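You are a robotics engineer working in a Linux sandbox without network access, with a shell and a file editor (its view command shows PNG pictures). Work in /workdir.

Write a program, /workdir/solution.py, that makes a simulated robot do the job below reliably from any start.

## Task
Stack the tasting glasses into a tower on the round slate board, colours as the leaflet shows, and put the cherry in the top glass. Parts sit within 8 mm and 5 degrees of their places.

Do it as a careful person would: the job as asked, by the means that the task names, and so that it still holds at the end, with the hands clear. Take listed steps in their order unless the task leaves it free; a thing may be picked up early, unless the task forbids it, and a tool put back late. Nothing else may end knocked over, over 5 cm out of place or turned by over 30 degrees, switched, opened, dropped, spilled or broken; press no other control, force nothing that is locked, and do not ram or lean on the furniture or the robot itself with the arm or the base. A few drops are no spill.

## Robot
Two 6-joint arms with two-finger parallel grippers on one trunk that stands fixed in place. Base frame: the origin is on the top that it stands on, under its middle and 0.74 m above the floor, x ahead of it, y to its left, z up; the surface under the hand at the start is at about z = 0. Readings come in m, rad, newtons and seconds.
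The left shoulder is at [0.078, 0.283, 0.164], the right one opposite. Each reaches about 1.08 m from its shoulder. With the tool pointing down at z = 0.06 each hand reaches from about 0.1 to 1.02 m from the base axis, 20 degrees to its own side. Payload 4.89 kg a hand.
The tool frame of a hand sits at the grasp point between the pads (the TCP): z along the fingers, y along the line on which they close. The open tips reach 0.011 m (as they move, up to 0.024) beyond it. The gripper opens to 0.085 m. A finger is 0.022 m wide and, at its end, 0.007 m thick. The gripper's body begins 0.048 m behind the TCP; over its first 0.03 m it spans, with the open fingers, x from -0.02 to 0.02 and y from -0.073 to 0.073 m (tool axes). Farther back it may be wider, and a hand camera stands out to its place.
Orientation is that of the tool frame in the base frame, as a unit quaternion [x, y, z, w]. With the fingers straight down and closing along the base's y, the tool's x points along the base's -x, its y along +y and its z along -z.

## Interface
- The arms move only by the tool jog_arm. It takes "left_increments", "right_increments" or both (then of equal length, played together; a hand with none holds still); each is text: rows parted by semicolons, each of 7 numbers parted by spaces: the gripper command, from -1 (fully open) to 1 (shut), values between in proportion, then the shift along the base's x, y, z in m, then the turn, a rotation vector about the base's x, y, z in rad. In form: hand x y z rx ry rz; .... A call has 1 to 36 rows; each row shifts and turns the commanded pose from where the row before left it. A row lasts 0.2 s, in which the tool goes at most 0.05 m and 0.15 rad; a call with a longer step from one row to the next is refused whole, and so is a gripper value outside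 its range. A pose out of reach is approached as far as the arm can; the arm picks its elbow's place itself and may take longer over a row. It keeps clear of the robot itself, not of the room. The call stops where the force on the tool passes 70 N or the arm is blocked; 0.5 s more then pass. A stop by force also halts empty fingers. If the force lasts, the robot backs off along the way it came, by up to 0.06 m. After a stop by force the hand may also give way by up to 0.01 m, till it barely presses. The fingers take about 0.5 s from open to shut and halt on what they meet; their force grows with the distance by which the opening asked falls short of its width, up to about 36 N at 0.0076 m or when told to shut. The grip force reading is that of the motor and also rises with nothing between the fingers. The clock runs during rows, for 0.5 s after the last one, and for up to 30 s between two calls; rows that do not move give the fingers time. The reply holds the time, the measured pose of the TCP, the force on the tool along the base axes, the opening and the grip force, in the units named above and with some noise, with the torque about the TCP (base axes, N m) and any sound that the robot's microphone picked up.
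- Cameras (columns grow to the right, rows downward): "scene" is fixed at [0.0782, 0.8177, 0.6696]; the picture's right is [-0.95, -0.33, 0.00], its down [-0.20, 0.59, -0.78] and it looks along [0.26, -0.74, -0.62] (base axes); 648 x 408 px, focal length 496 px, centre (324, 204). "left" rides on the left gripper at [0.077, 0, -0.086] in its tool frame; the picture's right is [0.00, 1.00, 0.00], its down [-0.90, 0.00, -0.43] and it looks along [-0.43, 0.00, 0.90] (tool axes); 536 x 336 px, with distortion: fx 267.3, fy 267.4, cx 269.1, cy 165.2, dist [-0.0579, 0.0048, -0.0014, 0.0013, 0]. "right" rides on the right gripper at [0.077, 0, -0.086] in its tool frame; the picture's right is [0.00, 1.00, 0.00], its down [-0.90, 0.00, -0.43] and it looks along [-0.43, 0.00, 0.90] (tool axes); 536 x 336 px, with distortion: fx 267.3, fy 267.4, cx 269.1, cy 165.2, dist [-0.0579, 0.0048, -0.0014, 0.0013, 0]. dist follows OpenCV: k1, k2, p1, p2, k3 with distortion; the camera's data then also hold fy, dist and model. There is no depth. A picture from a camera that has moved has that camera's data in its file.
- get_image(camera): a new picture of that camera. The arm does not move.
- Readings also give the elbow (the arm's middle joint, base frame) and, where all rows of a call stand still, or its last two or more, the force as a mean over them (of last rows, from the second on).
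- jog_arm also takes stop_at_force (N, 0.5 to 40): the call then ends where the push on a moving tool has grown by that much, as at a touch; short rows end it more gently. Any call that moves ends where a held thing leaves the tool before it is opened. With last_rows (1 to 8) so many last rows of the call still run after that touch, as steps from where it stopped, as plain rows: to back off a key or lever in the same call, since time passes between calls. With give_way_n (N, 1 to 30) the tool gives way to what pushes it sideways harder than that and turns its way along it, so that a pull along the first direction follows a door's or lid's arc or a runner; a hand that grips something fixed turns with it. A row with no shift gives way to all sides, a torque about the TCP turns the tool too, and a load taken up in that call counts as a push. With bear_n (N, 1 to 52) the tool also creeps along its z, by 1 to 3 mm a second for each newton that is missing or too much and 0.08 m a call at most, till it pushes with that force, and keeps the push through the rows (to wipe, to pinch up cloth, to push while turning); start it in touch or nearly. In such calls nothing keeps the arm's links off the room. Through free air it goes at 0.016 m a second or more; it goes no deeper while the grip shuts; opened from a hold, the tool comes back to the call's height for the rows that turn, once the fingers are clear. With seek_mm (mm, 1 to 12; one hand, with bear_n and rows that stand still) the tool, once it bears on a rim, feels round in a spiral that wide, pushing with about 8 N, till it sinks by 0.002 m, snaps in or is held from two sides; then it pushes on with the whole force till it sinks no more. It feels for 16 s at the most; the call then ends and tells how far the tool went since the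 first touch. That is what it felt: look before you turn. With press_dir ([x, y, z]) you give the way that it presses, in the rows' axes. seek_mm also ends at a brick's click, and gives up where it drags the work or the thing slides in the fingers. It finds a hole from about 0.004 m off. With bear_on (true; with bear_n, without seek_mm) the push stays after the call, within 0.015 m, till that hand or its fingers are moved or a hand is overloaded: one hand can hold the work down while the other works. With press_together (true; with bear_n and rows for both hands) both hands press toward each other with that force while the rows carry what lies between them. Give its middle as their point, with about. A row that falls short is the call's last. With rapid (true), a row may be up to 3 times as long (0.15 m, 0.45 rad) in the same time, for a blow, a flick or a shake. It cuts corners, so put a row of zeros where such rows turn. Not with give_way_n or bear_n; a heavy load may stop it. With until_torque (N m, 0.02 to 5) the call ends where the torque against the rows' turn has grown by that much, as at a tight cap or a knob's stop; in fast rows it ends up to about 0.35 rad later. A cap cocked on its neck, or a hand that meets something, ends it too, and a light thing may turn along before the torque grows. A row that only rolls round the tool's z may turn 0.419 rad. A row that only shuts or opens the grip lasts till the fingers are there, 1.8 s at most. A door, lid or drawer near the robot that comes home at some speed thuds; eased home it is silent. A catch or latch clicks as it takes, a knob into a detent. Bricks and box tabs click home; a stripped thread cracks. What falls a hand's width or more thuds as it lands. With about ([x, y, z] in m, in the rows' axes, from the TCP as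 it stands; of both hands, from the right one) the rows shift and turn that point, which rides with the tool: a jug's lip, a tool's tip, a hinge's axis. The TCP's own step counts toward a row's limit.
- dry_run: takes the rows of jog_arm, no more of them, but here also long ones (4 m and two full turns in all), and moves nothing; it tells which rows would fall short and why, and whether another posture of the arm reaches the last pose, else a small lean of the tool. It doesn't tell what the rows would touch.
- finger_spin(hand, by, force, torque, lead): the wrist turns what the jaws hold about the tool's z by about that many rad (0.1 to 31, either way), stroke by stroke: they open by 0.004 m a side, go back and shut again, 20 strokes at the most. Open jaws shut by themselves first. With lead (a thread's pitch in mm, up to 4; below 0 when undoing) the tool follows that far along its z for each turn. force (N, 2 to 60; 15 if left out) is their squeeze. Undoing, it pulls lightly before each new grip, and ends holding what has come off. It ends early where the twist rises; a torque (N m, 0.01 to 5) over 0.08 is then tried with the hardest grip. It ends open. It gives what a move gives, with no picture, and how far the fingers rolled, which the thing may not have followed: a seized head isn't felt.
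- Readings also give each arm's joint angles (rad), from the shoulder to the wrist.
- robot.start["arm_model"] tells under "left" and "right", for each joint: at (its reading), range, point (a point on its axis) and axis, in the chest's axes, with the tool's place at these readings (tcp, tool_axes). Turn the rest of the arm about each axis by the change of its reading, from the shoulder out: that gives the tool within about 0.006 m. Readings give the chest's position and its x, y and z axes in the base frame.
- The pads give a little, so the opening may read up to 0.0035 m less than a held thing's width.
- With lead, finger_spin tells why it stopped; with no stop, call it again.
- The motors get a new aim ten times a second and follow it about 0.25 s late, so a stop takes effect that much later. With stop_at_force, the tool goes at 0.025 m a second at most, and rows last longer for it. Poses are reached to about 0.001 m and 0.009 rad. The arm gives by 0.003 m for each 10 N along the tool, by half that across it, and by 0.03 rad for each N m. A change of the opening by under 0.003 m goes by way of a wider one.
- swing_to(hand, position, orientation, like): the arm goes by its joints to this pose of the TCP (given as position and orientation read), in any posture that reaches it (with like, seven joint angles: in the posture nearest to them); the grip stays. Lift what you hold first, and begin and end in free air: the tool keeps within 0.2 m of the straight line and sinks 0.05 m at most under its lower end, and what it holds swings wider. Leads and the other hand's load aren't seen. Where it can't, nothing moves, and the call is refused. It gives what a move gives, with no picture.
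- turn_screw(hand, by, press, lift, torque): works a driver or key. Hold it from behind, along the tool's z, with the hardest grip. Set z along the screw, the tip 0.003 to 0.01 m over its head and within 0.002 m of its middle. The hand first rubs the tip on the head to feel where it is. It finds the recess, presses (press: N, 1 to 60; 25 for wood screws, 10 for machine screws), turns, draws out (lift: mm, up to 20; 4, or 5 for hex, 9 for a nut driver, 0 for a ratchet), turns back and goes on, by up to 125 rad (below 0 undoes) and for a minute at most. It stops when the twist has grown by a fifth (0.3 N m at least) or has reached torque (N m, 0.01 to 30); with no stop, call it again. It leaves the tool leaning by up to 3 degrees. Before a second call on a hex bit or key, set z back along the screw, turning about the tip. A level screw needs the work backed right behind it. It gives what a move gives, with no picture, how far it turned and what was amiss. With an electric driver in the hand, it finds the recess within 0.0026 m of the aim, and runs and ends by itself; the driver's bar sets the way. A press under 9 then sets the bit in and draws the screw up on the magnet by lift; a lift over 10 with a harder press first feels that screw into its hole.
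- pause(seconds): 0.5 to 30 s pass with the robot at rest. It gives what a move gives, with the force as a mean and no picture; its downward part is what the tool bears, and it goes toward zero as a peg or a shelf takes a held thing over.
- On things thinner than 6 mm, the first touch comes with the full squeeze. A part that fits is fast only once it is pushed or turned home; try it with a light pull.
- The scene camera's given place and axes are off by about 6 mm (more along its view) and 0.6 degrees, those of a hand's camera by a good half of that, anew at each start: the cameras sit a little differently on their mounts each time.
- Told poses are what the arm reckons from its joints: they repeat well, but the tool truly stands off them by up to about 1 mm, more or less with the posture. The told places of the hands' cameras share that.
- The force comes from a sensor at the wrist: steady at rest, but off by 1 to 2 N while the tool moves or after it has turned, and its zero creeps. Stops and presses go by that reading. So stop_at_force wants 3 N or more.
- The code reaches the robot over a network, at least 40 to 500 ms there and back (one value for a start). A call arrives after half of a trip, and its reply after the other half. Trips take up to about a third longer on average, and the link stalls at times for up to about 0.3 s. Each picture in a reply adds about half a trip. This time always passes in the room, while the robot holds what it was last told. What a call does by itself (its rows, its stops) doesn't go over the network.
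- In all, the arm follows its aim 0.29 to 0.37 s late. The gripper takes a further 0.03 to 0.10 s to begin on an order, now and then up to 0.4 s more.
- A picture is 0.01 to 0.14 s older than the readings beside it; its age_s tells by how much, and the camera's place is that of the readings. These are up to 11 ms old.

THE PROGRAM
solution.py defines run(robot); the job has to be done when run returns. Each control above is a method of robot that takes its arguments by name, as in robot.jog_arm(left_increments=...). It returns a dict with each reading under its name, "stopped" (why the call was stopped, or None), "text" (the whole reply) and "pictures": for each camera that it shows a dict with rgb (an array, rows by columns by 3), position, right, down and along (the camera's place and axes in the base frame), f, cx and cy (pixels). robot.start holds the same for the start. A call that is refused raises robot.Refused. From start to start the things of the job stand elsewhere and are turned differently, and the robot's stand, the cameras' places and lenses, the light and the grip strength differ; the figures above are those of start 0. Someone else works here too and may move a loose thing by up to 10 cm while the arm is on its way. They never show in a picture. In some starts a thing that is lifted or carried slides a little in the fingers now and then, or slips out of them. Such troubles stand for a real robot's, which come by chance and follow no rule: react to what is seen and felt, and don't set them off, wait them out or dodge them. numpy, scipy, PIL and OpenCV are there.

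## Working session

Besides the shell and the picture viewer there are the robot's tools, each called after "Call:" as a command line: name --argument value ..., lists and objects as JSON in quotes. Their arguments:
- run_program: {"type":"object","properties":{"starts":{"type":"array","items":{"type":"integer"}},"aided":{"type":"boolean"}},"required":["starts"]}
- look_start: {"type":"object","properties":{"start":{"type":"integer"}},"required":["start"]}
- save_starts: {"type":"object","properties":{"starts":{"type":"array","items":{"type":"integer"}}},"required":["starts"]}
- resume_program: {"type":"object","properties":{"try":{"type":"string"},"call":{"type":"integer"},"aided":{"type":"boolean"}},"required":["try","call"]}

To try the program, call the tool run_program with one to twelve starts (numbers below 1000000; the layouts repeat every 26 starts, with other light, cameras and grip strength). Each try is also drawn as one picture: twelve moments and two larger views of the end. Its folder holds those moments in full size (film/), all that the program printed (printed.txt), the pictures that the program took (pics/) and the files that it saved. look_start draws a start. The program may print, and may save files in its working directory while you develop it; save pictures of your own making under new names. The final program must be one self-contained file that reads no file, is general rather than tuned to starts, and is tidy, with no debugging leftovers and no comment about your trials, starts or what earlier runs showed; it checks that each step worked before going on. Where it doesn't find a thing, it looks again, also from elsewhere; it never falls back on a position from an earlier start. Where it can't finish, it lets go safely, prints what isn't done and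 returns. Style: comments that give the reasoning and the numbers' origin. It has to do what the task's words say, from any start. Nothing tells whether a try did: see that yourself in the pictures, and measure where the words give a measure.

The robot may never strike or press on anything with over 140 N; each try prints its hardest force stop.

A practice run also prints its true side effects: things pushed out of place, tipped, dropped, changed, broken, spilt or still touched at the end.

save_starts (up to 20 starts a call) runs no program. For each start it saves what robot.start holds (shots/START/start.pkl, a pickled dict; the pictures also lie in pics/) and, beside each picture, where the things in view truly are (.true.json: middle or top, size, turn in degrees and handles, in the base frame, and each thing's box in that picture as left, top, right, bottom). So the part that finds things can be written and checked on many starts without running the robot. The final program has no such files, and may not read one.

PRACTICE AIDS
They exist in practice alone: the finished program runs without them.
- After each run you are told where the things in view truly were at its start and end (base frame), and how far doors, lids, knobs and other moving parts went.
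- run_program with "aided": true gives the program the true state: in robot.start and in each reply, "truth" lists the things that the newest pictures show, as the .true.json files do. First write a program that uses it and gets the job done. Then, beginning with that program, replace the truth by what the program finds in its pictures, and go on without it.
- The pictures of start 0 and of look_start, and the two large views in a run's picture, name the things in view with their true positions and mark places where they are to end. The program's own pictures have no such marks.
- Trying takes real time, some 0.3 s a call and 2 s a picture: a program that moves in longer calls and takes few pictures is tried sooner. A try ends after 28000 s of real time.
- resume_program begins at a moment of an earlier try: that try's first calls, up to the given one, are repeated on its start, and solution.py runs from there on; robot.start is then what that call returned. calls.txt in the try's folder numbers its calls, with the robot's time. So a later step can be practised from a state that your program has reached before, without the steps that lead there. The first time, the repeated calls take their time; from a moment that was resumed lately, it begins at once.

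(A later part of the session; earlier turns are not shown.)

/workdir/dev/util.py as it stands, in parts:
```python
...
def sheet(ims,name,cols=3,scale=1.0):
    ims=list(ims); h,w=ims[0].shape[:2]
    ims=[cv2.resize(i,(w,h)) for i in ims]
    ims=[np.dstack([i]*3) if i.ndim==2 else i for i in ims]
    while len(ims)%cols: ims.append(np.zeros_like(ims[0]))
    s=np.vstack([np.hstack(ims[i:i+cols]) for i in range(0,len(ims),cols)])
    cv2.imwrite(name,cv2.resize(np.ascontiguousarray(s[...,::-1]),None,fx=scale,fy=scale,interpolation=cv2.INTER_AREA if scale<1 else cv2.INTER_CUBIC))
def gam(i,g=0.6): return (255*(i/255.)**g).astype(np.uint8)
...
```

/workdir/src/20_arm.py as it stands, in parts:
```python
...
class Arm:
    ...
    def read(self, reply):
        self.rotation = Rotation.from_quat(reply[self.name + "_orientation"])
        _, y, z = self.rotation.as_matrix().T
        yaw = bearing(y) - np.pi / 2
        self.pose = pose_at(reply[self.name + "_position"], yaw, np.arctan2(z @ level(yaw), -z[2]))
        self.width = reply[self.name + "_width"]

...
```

View /workdir/dev/o.png

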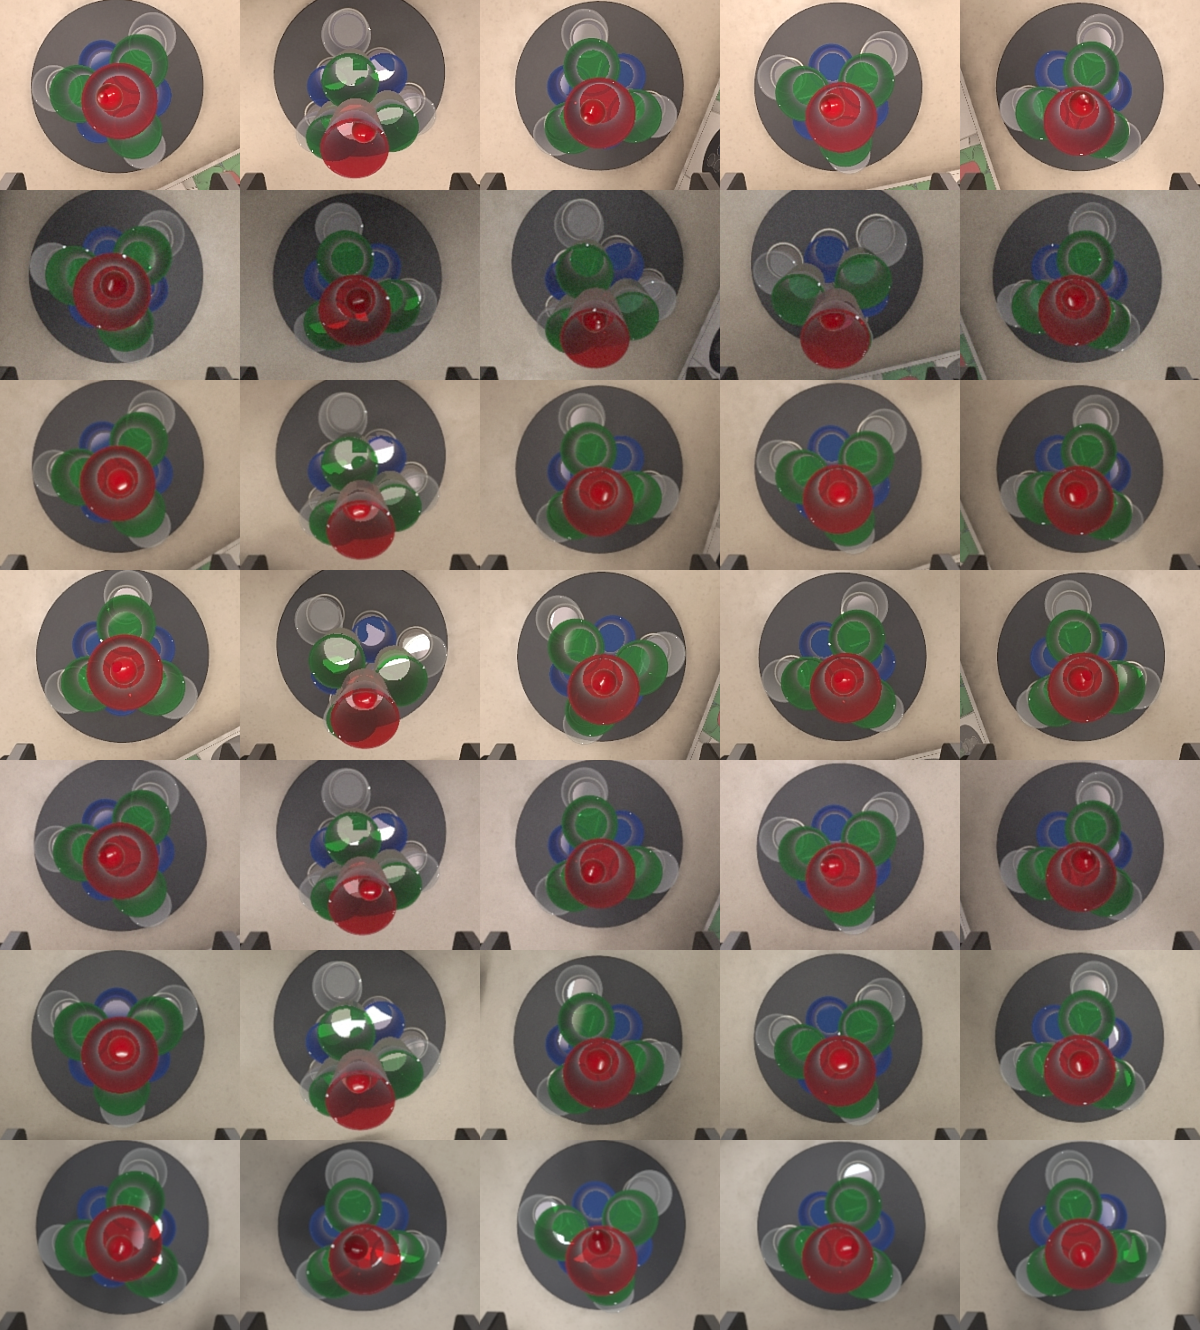

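Call:
run_program --starts '[402,404,405,408,411,412,415,416,418,422,424,426]'

```text
start 402: the program ran to its end; ended at 653 s after 312 calls; force stops 0; side effects: none; picture: runs/040_start402/film.png
truly, at the start (base frame, m): round slate board middle [0.248, 0.103, 0.005], turned -1.0 degrees; blue tasting glass middle [0.418, 0.292, 0.03], turned -130.0 degrees; blue tasting glass middle [0.208, -0.111, 0.03], turned 22.0 degrees; blue tasting glass middle [0.435, 0.463, 0.03], turned 22.0 degrees; clear tasting glass middle [0.525, -0.101, 0.03], turned 25.0 degrees; clear tasting glass middle [0.218, 0.332, 0.03], turned 66.0 degrees; clear tasting glass middle [0.375, -0.124, 0.03], turned 126.0 degrees; green tasting glass middle [0.418, 0.19, 0.03], turned -107.0 degrees; green tasting glass middle [0.354, -0.391, 0.03], turned 104.0 degrees; red tasting glass middle [0.36, 0.621, 0.03], turned 60.0 degrees; cocktail cherry middle [0.528, -0.228, 0.01], turned -26.0 degrees; leaflet middle [0.589, 0.183, 0.133], turned -96.0 degrees; cherry dish middle [0.35, -0.28, 0.006], turned -90.0 degrees
truly, at the end (base frame, m): round slate board middle [0.248, 0.103, 0.005], turned -1.0 degrees; blue tasting glass middle [0.279, 0.12, 0.039], turned -130.0 degrees; blue tasting glass middle [0.219, 0.121, 0.039], turned 23.0 degrees; clear tasting glass middle [0.309, 0.067, 0.039], turned -35.0 degrees; clear tasting glass middle [0.249, 0.174, 0.039], turned 51.0 degrees; clear tasting glass middle [0.184, 0.07, 0.039], turned 126.0 degrees; green tasting glass middle [0.217, 0.087, 0.099], turned -146.0 degrees; green tasting glass middle [0.248, 0.139, 0.099], turned -107.0 degrees; green tasting glass middle [0.28, 0.084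, 0.099], turned 119.0 degrees; red tasting glass middle [0.248, 0.103, 0.159], turned 59.0 degrees; leaflet middle [0.589, 0.183, 0.133], turned -96.0 degrees
The tower stands, with the cherry in the top glass.

start 404: the program ran to its end; ended at 575 s after 312 calls; force stops 0; side effects: none; picture: runs/040_start404/film.png
truly, at the start (base frame, m): round slate board middle [0.287, 0.017, 0.005], turned -86.0 degrees; blue tasting glass middle [0.329, 0.391, 0.03], turned -65.0 degrees; blue tasting glass middle [0.094, -0.057, 0.03], turned -20.0 degrees; blue tasting glass middle [0.096, 0.195, 0.03], turned 31.0 degrees; clear tasting glass middle [0.417, -0.288, 0.03], turned 12.0 degrees; clear tasting glass middle [0.319, 0.2, 0.03], turned 54.0 degrees; clear tasting glass middle [0.267, -0.245, 0.03], turned 10.0 degrees; green tasting glass middle [0.15, -0.255, 0.03], turned 42.0 degrees; green tasting glass middle [0.187, 0.19, 0.03], turned 20.0 degrees; green tasting glass middle [0.381, -0.16, 0.03], turned -81.0 degrees; red tasting glass middle [0.454, 0.338, 0.03], turned -6.0 degrees; cocktail cherry middle [0.4, -0.423, 0.01], turned -50.0 degrees; leaflet middle [0.57, 0.014, 0.133], turned -96.0 degrees; cherry dish middle [0.35, -0.38, 0.006], turned -90.0 degrees
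truly, at the end (base frame, m): round slate board middle [0.287, 0.017, 0.005], turned -86.0 degrees; blue tasting glass middle [0.303, 0.049, 0.039], turned -64.0 degrees; blue tasting glass middle [0.307, -0.012, 0.039], turned -20.0 degrees; blue tasting glass middle [0.252, 0.013, 0.039], turned 30.0 degrees; clear tasting glass middle [0.359, 0.022, 0.039], turned 12.0 degrees; clear tasting glass middle [0.247, 0.076, 0.039], turned 54.0 degrees; clear tasting glass middle [0.256, -0.047, 0.039], turned 10.0 degrees; green tasting glass middle [0.272, -0.016, 0.099], turned 42.0 degrees; green tasting glass middle [0.266, 0.046, 0.099], turned 20.0 degrees; green tasting glass middle [0.324, 0.02, 0.099], turned -82.0 degrees; red tasting glass middle [0.286, 0.017, 0.159], turned -5.0 degrees
The tower stands, with the cherry in the top glass.

start 405: the program ran to its end; ended at 610 s after 336 calls; force stops 0; side effects: none; picture: runs/040_start405/film.png
truly, at the start (base frame, m): round slate board middle [0.174, 0.168, 0.005], turned 2.0 degrees; blue tasting glass middle [0.466, 0.503, 0.03], turned 145.0 degrees; blue tasting glass middle [0.352, 0.155, 0.03], turned -44.0 degrees; clear tasting glass middle [0.172, -0.099, 0.03], turned 31.0 degrees; clear tasting glass middle [0.254, 0.408, 0.03], turned 178.0 degrees; clear tasting glass middle [0.211, -0.295, 0.03], turned 173.0 degrees; green tasting glass middle [0.284, -0.048, 0.03], turned 51.0 degrees; green tasting glass middle [0.498, 0.366, 0.03], turned -138.0 degrees; green tasting glass middle [0.367, -0.119, 0.03], turned -168.0 degrees; red tasting glass middle [0.406, 0.044, 0.03], turned 45.0 degrees; cocktail cherry middle [0.409, -0.053, 0.01], turned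 4.0 degrees; leaflet middle [0.611, 0.085, 0.133], turned -91.0 degrees; cherry dish middle [0.35, -0.28, 0.006], turned -90.0 degrees
truly, at the end (base frame, m): round slate board middle [0.174, 0.168, 0.005], turned 2.0 degrees; blue tasting glass middle [0.143, 0.186, 0.039], turned 145.0 degrees; blue tasting glass middle [0.176, 0.131, 0.039], turned 90.0 degrees; blue tasting glass middle [0.205, 0.189, 0.039], turned -43.0 degrees; clear tasting glass middle [0.115, 0.132, 0.039], turned 31.0 degrees; clear tasting glass middle [0.172, 0.24, 0.039], turned 88.0 degrees; clear tasting glass middle [0.24, 0.135, 0.039], turned -66.0 degrees; green tasting glass middle [0.144, 0.148, 0.099], turned 52.0 degrees; green tasting glass middle [0.173, 0.205, 0.099], turned -138.0 degrees; green tasting glass middle [0.207, 0.152, 0.099], turned -169.0 degrees; red tasting glass middle [0.173, 0.168, 0.159], turned 47.0 degrees; cocktail cherry middle [0.174, 0.172, 0.148], turned 10.0 degrees
The tower stands, with the cherry in the top glass.

start 408: the program ran to its end; ended at 640 s after 322 calls; force stops 0; side effects: none; picture: runs/040_start408/film.png
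truly, at the start (base frame, m): round slate board middle [0.346, 0.001, 0.005], turned -90.0 degrees; blue tasting glass middle [0.398, -0.235, 0.03], turned 157.0 degrees; blue tasting glass middle [0.225, 0.41, 0.03], turned 35.0 degrees; clear tasting glass middle [0.07, -0.173, 0.03], turned -52.0 degrees; clear tasting glass middle [0.36, 0.185, 0.03], turned -128.0 degrees; clear tasting glass middle [0.2, -0.253, 0.03], turned 166.0 degrees; green tasting glass middle [0.307, -0.169, 0.03], turned 16.0 degrees; green tasting glass middle [0.357, 0.278, 0.03], turned -112.0 degrees; green tasting glass middle [0.135, -0.037, 0.03], turned 51.0 degrees; red tasting glass middle [0.24, 0.207, 0.03], turned -63.0 degrees; cocktail cherry middle [0.5, -0.243, 0.01], turned 65.0 degrees; leaflet middle [0.602, 0.087, 0.133], turned -90.0 degrees
truly, at the end (base frame, m): round slate board middle [0.346, 0.001, 0.005], turned -90.0 degrees; blue tasting glass middle [0.311, 0.002, 0.039], turned -4.0 degrees; blue tasting glass middle [0.366, -0.03, 0.039], turned 154.0 degrees; blue tasting glass middle [0.365, 0.032, 0.039], turned -55.0 degrees; clear tasting glass middle [0.31, -0.061, 0.039], turned -52.0 degrees; clear tasting glass middle [0.312, 0.063, 0.039], turned -128.0 degrees; clear tasting glass middle [0.417, 0.002, 0.039], turned -82.0 degrees; green tasting glass middle [0.329, -0.03, 0.099], turned 15.0 degrees; green tasting glass middle [0.383, 0.001, 0.099], turned -112.0 degrees; green tasting glass middle [0.329, 0.032, 0.099], turned 51.0 degrees; red tasting glass middle [0.346, 0.001, 0.159], turned -66.0 degrees; cocktail cherry middle [0.348, 0.004, 0.148], turned 74.0 degrees
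The tower stands, with the cherry in the top glass.

start 411: the program ran to its end; ended at 625 s after 342 calls; force stops 0; side effects: none; picture: runs/040_start411/film.png
truly, at the start (base frame, m): round slate board middle [0.195, 0.107, 0.005], turned 180.0 degrees; blue tasting glass middle [0.369, 0.261, 0.03], turned -170.0 degrees; blue tasting glass middle [0.215, -0.071, 0.03], turned -176.0 degrees; clear tasting glass middle [0.203, -0.247, 0.03], turned -121.0 degrees; clear tasting glass middle [0.355, -0.169, 0.03], turned -102.0 degrees; green tasting glass middle [0.459, -0.077, 0.03], turned 57.0 degrees; green tasting glass middle [0.35, 0.362, 0.03], turned -28.0 degrees; green tasting glass middle [0.36, 0.09, 0.03], turned 104.0 degrees; red tasting glass middle [0.188, 0.459, 0.03], turned -3.0 degrees; cocktail cherry middle [0.256, -0.163, 0.01], turned 114.0 degrees; leaflet middle [0.594, 0.213, 0.133], turned -88.0 degrees; cherry dish middle [0.35, -0.28, 0.006], turned -90.0 degrees
truly, at the end (base frame, m): round slate board middle [0.195, 0.107, 0.005], turned 180.0 degrees; blue tasting glass middle [0.226, 0.089, 0.039], turned -170.0 degrees; blue tasting glass middle [0.163, 0.089, 0.039], turned -176.0 degrees; clear tasting glass middle [0.195, 0.035, 0.039], turned -122.0 degrees; clear tasting glass middle [0.135, 0.143, 0.039], turned -60.0 degrees; clear tasting glass middle [0.256, 0.142, 0.039], turned -103.0 degrees; green tasting glass middle [0.195, 0.073, 0.099], turned 57.0 degrees; green tasting glass middle [0.166, 0.124, 0.099], turned -28.0 degrees; green tasting glass middle [0.227, 0.125, 0.099], turned 104.0 degrees; red tasting glass middle [0.198, 0.109, 0.159], turned -93.0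 degrees; cocktail cherry middle [0.197, 0.103, 0.149], turned 136.0 degrees
The tower stands, with the cherry in the top glass.

start 412: the program ran to its end; ended at 681 s after 338 calls; force stops 0; side effects: none; picture: runs/040_start412/film.png
truly, at the start (base frame, m): round slate board middle [0.31, 0.11, 0.005], turned -90.0 degrees; blue tasting glass middle [0.125, 0.014, 0.03], turned 59.0 degrees; blue tasting glass middle [0.39, 0.341, 0.03], turned 69.0 degrees; clear tasting glass middle [0.546, -0.166, 0.03], turned -142.0 degrees; clear tasting glass middle [0.206, 0.309, 0.03], turned 55.0 degrees; clear tasting glass middle [0.144, -0.313, 0.03], turned -42.0 degrees; green tasting glass middle [0.238, -0.049, 0.03], turned 81.0 degrees; green tasting glass middle [0.195, 0.41, 0.03], turned 5.0 degrees; green tasting glass middle [0.183, -0.156, 0.03], turned -168.0 degrees; red tasting glass middle [0.464, 0.431, 0.03], turned -178.0 degrees; cocktail cherry middle [0.385, -0.142, 0.01], turned -114.0 degrees; leaflet middle [0.609, 0.198, 0.133], turned -91.0 degrees; cherry dish middle [0.35, -0.28, 0.006], turned -90.0 degrees
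truly, at the end (base frame, m): round slate board middle [0.31, 0.11, 0.005], turned -90.0 degrees; blue tasting glass middle [0.274, 0.109, 0.039], turned 59.0 degrees; blue tasting glass middle [0.328, 0.08, 0.039], turned 13.0 degrees; blue tasting glass middle [0.328, 0.141, 0.039], turned 69.0 degrees; clear tasting glass middle [0.382, 0.109, 0.039], turned -142.0 degrees; clear tasting glass middle [0.274, 0.173, 0.039], turned 85.0 degrees; clear tasting glass middle [0.274, 0.049, 0.039], turned -41.0 degrees; green tasting glass middle [0.292, 0.078, 0.099], turned 81.0 degrees; green tasting glass middle [0.292, 0.14, 0.099], turned -41.0 degrees; green tasting glass middle [0.346, 0.109, 0.099], turned -169.0 degrees; red tasting glass middle [0.31, 0.112, 0.159], turned -179.0 degrees; cocktail cherry middle [0.306, 0.105, 0.149], turned -102.0 degrees
The tower stands, with the cherry in the top glass.

start 415: the program ran to its end; ended at 702 s after 335 calls; force stops 0; side effects: none; picture: runs/040_start415/film.png
truly, at the start (base frame, m): round slate board middle [0.331, -0.034, 0.005], turned -94.0 degrees; blue tasting glass middle [0.39, 0.183, 0.03], turned 45.0 degrees; blue tasting glass middle [0.182, -0.387, 0.03], turned -81.0 degrees; clear tasting glass middle [0.1, 0.014, 0.03], turned -69.0 degrees; clear tasting glass middle [0.246, 0.455, 0.03], turned -27.0 degrees; clear tasting glass middle [0.035, -0.16, 0.03], turned -112.0 degrees; green tasting glass middle [0.246, -0.49, 0.03], turned 106.0 degrees; green tasting glass middle [0.135, 0.112, 0.03], turned 178.0 degrees; green tasting glass middle [0.276, -0.266, 0.03], turned 13.0 degrees; red tasting glass middle [0.156, 0.206, 0.03], turned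 167.0 degrees; cocktail cherry middle [0.398, -0.296, 0.01], turned -144.0 degrees; leaflet middle [0.582, -0.021, 0.133], turned -92.0 degrees; cherry dish middle [0.35, -0.38, 0.006], turned -90.0 degrees
truly, at the end (base frame, m): round slate board middle [0.331, -0.034, 0.005], turned -94.0 degrees; blue tasting glass middle [0.347, -0.067, 0.039], turned -156.0 degrees; blue tasting glass middle [0.296, -0.032, 0.039], turned -91.0 degrees; clear tasting glass middle [0.3, 0.029, 0.039], turned 20.0 degrees; clear tasting glass middle [0.405, -0.039, 0.039], turned 138.0 degrees; clear tasting glass middle [0.291, -0.092, 0.039], turned -141.0 degrees; green tasting glass middle [0.366, -0.036, 0.099], turned -44.0 degrees; green tasting glass middle [0.316, -0.002, 0.099], turned 173.0 degrees; green tasting glass middle [0.312, -0.063, 0.099], turned 12.0 degrees; red tasting glass middle [0.332, -0.034, 0.159], turned 167.0 degrees; cherry dish middle [0.35, -0.38, 0.006], turned -90.0 degrees
Looking again: the green glass is not where it was
The tower stands, with the cherry in the top glass.

start 416: the program ran to its end; ended at 615 s after 333 calls; force stops 0; side effects: none; picture: runs/040_start416/film.png
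truly, at the start (base frame, m): round slate board middle [0.318, 0.092, 0.005], turned -93.0 degrees; blue tasting glass middle [0.422, 0.454, 0.03], turned 90.0 degrees; blue tasting glass middle [0.156, -0.095, 0.03], turned -86.0 degrees; blue tasting glass middle [0.254, 0.319, 0.03], turned -73.0 degrees; clear tasting glass middle [0.13, 0.009, 0.03], turned 33.0 degrees; clear tasting glass middle [0.345, 0.271, 0.03], turned -95.0 degrees; clear tasting glass middle [0.15, -0.264, 0.03], turned -5.0 degrees; green tasting glass middle [0.269, -0.161, 0.03], turned 24.0 degrees; green tasting glass middle [0.27, 0.396, 0.03], turned -1.0 degrees; red tasting glass middle [0.202, 0.407, 0.03], turned 0.0 degrees; cocktail cherry middle [0.254, -0.367, 0.01], turned -101.0 degrees; leaflet middle [0.59, 0.09, 0.133], turned -89.0 degrees; cherry dish middle [0.35, -0.28, 0.006], turned -90.0 degrees
truly, at the end (base frame, m): round slate board middle [0.318, 0.092, 0.005], turned -93.0 degrees; blue tasting glass middle [0.338, 0.121, 0.039], turned 88.0 degrees; blue tasting glass middle [0.334, 0.06, 0.039], turned -71.0 degrees; blue tasting glass middle [0.282, 0.093, 0.039], turned -73.0 degrees; clear tasting glass middle [0.279, 0.032, 0.039], turned 48.0 degrees; clear tasting glass middle [0.286, 0.156, 0.039], turned -95.0 degrees; clear tasting glass middle [0.389, 0.088, 0.039], turned -5.0 degrees; green tasting glass middle [0.298, 0.062, 0.099], turned 24.0 degrees; green tasting glass middle [0.302, 0.123, 0.099], turned -1.0 degrees; green tasting glass middle [0.354, 0.09, 0.099], turned 16.0 degrees; red tasting glass middle [0.319, 0.092, 0.159], turned -1.0 degrees
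Looking again: the blue glass is not where it was
The tower stands, with the cherry in the top glass.

start 418: the program ran to its end; ended at 583 s after 335 calls; force stops 0; side effects: none; picture: runs/040_start418/film.png
truly, at the start (base frame, m): round slate board middle [0.275, 0.027, 0.005], turned -82.0 degrees; blue tasting glass middle [0.148, 0.238, 0.03], turned -71.0 degrees; blue tasting glass middle [0.073, -0.089, 0.03], turned -143.0 degrees; blue tasting glass middle [0.351, 0.297, 0.03], turned -17.0 degrees; clear tasting glass middle [0.326, -0.191, 0.03], turned -88.0 degrees; clear tasting glass middle [0.268, 0.237, 0.03], turned 7.0 degrees; clear tasting glass middle [0.226, -0.314, 0.03], turned 38.0 degrees; green tasting glass middle [0.437, -0.162, 0.03], turned 41.0 degrees; green tasting glass middle [0.461, 0.379, 0.03], turned 69.0 degrees; green tasting glass middle [0.436, -0.25, 0.03], turned -21.0 degrees; red tasting glass middle [0.225, 0.395, 0.03], turned -171.0 degrees; cocktail cherry middle [0.179, -0.156, 0.01], turned -121.0 degrees; leaflet middle [0.594, -0.077, 0.133], turned -90.0 degrees; cherry dish middle [0.35, -0.38, 0.006], turned -90.0 degrees
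truly, at the end (base frame, m): round slate board middle [0.275, 0.027, 0.005], turned -82.0 degrees; blue tasting glass middle [0.239, 0.02, 0.039], turned -71.0 degrees; blue tasting glass middle [0.296, -0.001, 0.039], turned -144.0 degrees; clear tasting glass middle [0.345, 0.038, 0.039], turned -88.0 degrees; clear tasting glass middle [0.229, 0.081, 0.039], turned 6.0 degrees; clear tasting glass middle [0.248, -0.039, 0.039], turned 84.0 degrees; green tasting glass middle [0.308, 0.032, 0.099], turned 41.0 degrees; green tasting glass middle [0.252, 0.055, 0.099], turned 68.0 degrees; green tasting glass middle [0.262, -0.006, 0.099], turned -19.0 degrees; red tasting glass middle [0.274, 0.024, 0.159], turned 160.0 degrees; cocktail cherry middle [0.281, 0.027, 0.149], turned -82.0 degrees; cherry dish middle [0.35, -0.38, 0.006], turned -90.0 degrees
The tower stands, with the cherry in the top glass.

start 422: the program ran to its end; ended at 596 s after 334 calls; force stops 0; side effects: none; picture: runs/040_start422/film.png
truly, at the start (base frame, m): round slate board middle [0.317, 0.035, 0.005], turned -92.0 degrees; blue tasting glass middle [0.476, 0.242, 0.03], turned -107.0 degrees; blue tasting glass middle [0.284, -0.248, 0.03], turned 168.0 degrees; blue tasting glass middle [0.302, 0.447, 0.03], turned -73.0 degrees; clear tasting glass middle [0.184, -0.296, 0.03], turned -166.0 degrees; clear tasting glass middle [0.318, 0.214, 0.03], turned -178.0 degrees; clear tasting glass middle [0.281, -0.512, 0.03], turned 0.0 degrees; green tasting glass middle [0.204, -0.159, 0.03], turned 36.0 degrees; green tasting glass middle [0.124, 0.093, 0.03], turned 75.0 degrees; green tasting glass middle [0.376, -0.249, 0.03], turned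 120.0 degrees; red tasting glass middle [0.249, 0.305, 0.03], turned -101.0 degrees; cocktail cherry middle [0.433, -0.446, 0.01], turned -10.0 degrees; leaflet middle [0.598, -0.06, 0.133], turned -93.0 degrees; cherry dish middle [0.35, -0.38, 0.006], turned -90.0 degrees
truly, at the end (base frame, m): round slate board middle [0.317, 0.035, 0.005], turned -92.0 degrees; blue tasting glass middle [0.337, 0.065, 0.039], turned -106.0 degrees; blue tasting glass middle [0.282, 0.036, 0.039], turned -74.0 degrees; clear tasting glass middle [0.279, -0.024, 0.039], turned 180.0 degrees; clear tasting glass middle [0.284, 0.099, 0.039], turned -178.0 degrees; clear tasting glass middle [0.389, 0.034, 0.039], turned 0.0 degrees; green tasting glass middle [0.298, 0.006, 0.099], turned 34.0 degrees; green tasting glass middle [0.3, 0.068, 0.099], turned 74.0 degrees; green tasting glass middle [0.352, 0.035, 0.099], turned 120.0 degrees; red tasting glass middle [0.317, 0.034, 0.159], turned -101.0 degrees; cherry dish middle [0.35, -0.38, 0.006], turned -90.0 degrees
Looking again: the green glass is not where it was
The tower stands, with the cherry in the top glass.

start 424: the program ran to its end; ended at 582 s after 322 calls; force stops 0; side effects: none; picture: runs/040_start424/film.png
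truly, at the start (base frame, m): round slate board middle [0.264, 0.086, 0.005], turned -81.0 degrees; blue tasting glass middle [0.337, 0.273, 0.03], turned -113.0 degrees; blue tasting glass middle [0.281, -0.188, 0.03], turned -100.0 degrees; clear tasting glass middle [0.284, -0.106, 0.03], turned 108.0 degrees; clear tasting glass middle [0.296, 0.487, 0.03], turned -148.0 degrees; green tasting glass middle [0.184, -0.11, 0.03], turned -87.0 degrees; green tasting glass middle [0.275, 0.365, 0.03], turned 177.0 degrees; green tasting glass middle [0.539, -0.104, 0.03], turned 158.0 degrees; red tasting glass middle [0.508, 0.455, 0.03], turned 140.0 degrees; cocktail cherry middle [0.265, -0.298, 0.01], turned -174.0 degrees; leaflet middle [0.595, 0.162, 0.133], turned -86.0 degrees; cherry dish middle [0.35, -0.28, 0.006], turned -90.0 degrees
truly, at the end (base frame, m): round slate board middle [0.264, 0.086, 0.005], turned -81.0 degrees; blue tasting glass middle [0.279, 0.12, 0.039], turned -112.0 degrees; blue tasting glass middle [0.286, 0.059, 0.039], turned -100.0 degrees; blue tasting glass middle [0.229, 0.081, 0.039], turned 104.0 degrees; clear tasting glass middle [0.334, 0.096, 0.039], turned 112.0 degrees; clear tasting glass middle [0.22, 0.141, 0.039], turned -148.0 degrees; clear tasting glass middle [0.238, 0.019, 0.039], turned -139.0 degrees; green tasting glass middle [0.25, 0.052, 0.099], turned -87.0 degrees; green tasting glass middle [0.242, 0.112, 0.099], turned 174.0 degrees; green tasting glass middle [0.299, 0.09, 0.099], turned 157.0 degrees; red tasting glass middle [0.265, 0.084, 0.159], turned 140.0 degrees; cocktail cherry middle [0.264, 0.085, 0.148], turned -168.0 degrees
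The tower stands, with the cherry in the top glass.

start 426: the program ran to its end; ended at 584 s after 334 calls; force stops 0; side effects: none; picture: runs/040_start426/film.png
truly, at the start (base frame, m): round slate board middle [0.29, 0.085, 0.005], turned -91.0 degrees; blue tasting glass middle [0.439, 0.359, 0.03], turned 115.0 degrees; blue tasting glass middle [0.443, -0.295, 0.03], turned 63.0 degrees; blue tasting glass middle [0.352, 0.432, 0.03], turned 124.0 degrees; clear tasting glass middle [0.22, -0.401, 0.03], turned -92.0 degrees; clear tasting glass middle [0.45, 0.278, 0.03], turned -96.0 degrees; clear tasting glass middle [0.178, -0.1, 0.03], turned 89.0 degrees; green tasting glass middle [0.378, -0.448, 0.03], turned 134.0 degrees; green tasting glass middle [0.226, 0.391, 0.03], turned 60.0 degrees; green tasting glass middle [0.345, -0.084, 0.03], turned 111.0 degrees; red tasting glass middle [0.35, 0.272, 0.03], turned 133.0 degrees; cocktail cherry middle [0.218, -0.249, 0.01], turned -76.0 degrees; leaflet middle [0.565, -0.014, 0.133], turned -97.0 degrees; cherry dish middle [0.35, -0.33, 0.006], turned -90.0 degrees
truly, at the end (base frame, m): round slate board middle [0.29, 0.085, 0.005], turned -91.0 degrees; blue tasting glass middle [0.31, 0.116, 0.039], turned 100.0 degrees; blue tasting glass middle [0.308, 0.055, 0.039], turned 64.0 degrees; blue tasting glass middle [0.256, 0.086, 0.039], turned 124.0 degrees; clear tasting glass middle [0.256, 0.149, 0.039], turned -97.0 degrees; clear tasting glass middle [0.253, 0.022, 0.039], turned 89.0 degrees; green tasting glass middle [0.271, 0.055, 0.099], turned 134.0 degrees; green tasting glass middle [0.274, 0.116, 0.099], turned 44.0 degrees; red tasting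 glass middle [0.292, 0.084, 0.159], turned 132.0 degrees; cocktail cherry middle [0.292, 0.088, 0.148], turned -74.0 degrees
Looking again: the clear glass is not where it was
The tower stands, with the cherry in the top glass.
```

```bash
cd /workdir && cat dev/util.py | head -60 && ls runs | grep 040 && ls runs/040_start402 runs/040_start402/pics | tail -30
```

```text
import pickle,glob,cv2,numpy as np
def load(f):
    r=pickle.load(open(f,'rb')); return list(r['pictures'].values())[0]
def sheet(ims,name,cols=3,scale=1.0):
    ims=list(ims); h,w=ims[0].shape[:2]
    ims=[cv2.resize(i,(w,h)) for i in ims]
    ims=[np.dstack([i]*3) if i.ndim==2 else i for i in ims]
    while len(ims)%cols: ims.append(np.zeros_like(ims[0]))
    s=np.vstack([np.hstack(ims[i:i+cols]) for i in range(0,len(ims),cols)])
    cv2.imwrite(name,cv2.resize(np.ascontiguousarray(s[...,::-1]),None,fx=scale,fy=scale,interpolation=cv2.INTER_AREA if scale<1 else cv2.INTER_CUBIC))
def gam(i,g=0.6): return (255*(i/255.)**g).astype(np.uint8)
def proj(p,X):
    X=np.asarray(X,float)-p['position']; z=X@p['along']; x=X@p['right']/z; y=X@p['down']/z
    k1,k2,p1,p2,k3=p.get('dist',np.zeros(5)); r=x*x+y*y; k=1+k1*r+k2*r*r
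    u=p['f']*(x*k+2*p1*x*y+p2*(r+2*x*x))+p['cx']; v=p.get('fy',p['f'])*(y*k+p1*(r+2*y*y)+2*p2*x*y)+p['cy']
    bad=(z<0.01)|(r>2.2)
    return np.stack([np.where(bad,-99,u),np.where(bad,-99,v)],-1)
def ray(p,uv):
    K=np.array([[p['f'],0,p['cx']],[0,p.get('fy',p['f']),p['cy']],[0,0,1]])
    n=cv2.undistortPoints(np.array(uv,float).reshape(-1,1,2),K,np.array(p.get('dist',np.zeros(5)),float)).reshape(-1,2)
    return n[:,:1]*p['right']+n[:,1:]*p['down']+p['along']
def onz(p,uv,z):
    d=ray(p,uv); return p['position']+d*((z-p['position'][2])/d[:,2:])
040_start402
040_start404
040_start405
040_start408
040_start411
040_start412
040_start415
040_start416
040_start418
040_start422
040_start424
040_start426
281_left.json
281_left.png
283_left.json
283_left.png
289_left.json
289_left.png
296_left.json
296_left.png
301_left.json
301_left.png
303_left.json
303_left.png
310_left.json
310_left.png
316_left.json
316_left.png
324_right.json
324_right.png
326_right.json
326_right.png
339_right.json
339_right.png
342_right.json
342_right.png
345_right.json
345_right.png
348_right.json
348_right.png
351_right.json
351_right.png
```

```bash
cd /workdir && wc -l solution.py && grep -n -i -E "open\(|imwrite|pickle|truth|debug|start [0-9]|trial|earlier run" solution.py | head -20; python -m py_compile solution.py && echo ok
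```

```text
1987 solution.py
ok
```

```bash
cd /workdir && python - <<'E'
exec(open('dev/util.py').read())
for name,ss in (('dev/chk_a.png',[402,404,411,415]),('dev/chk_b.png',[416,418,422,426]),('dev/chk_c.png',[405,408,412,424])):
    ims=[]
    for s in ss:
        fs=sorted(glob.glob(f'runs/040_start{s}/pics/*.png'))[-5:]
        for f in fs:
            im=np.ascontiguousarray(gam(cv2.imread(f)[...,::-1],.8)[35:225,150:390])
            cv2.putText(im,str(s),(3,14),0,.5,(255,255,0),1)
            ims.append(im)
    sheet(ims,name,5,1.4)
E
ls runs/040_start402 runs/040_start402/film
```

```text
runs/040_start402:
calls.txt
film
film.png
pics
printed.txt
solution.py

runs/040_start402/film:
00_0s.png
01_33s.png
02_57s.png
03_83s.png
04_116s.png
05_158s.png
06_214s.png
07_273s.png
08_349s.png
09_438s.png
10_553s.png
11_653s.png
```

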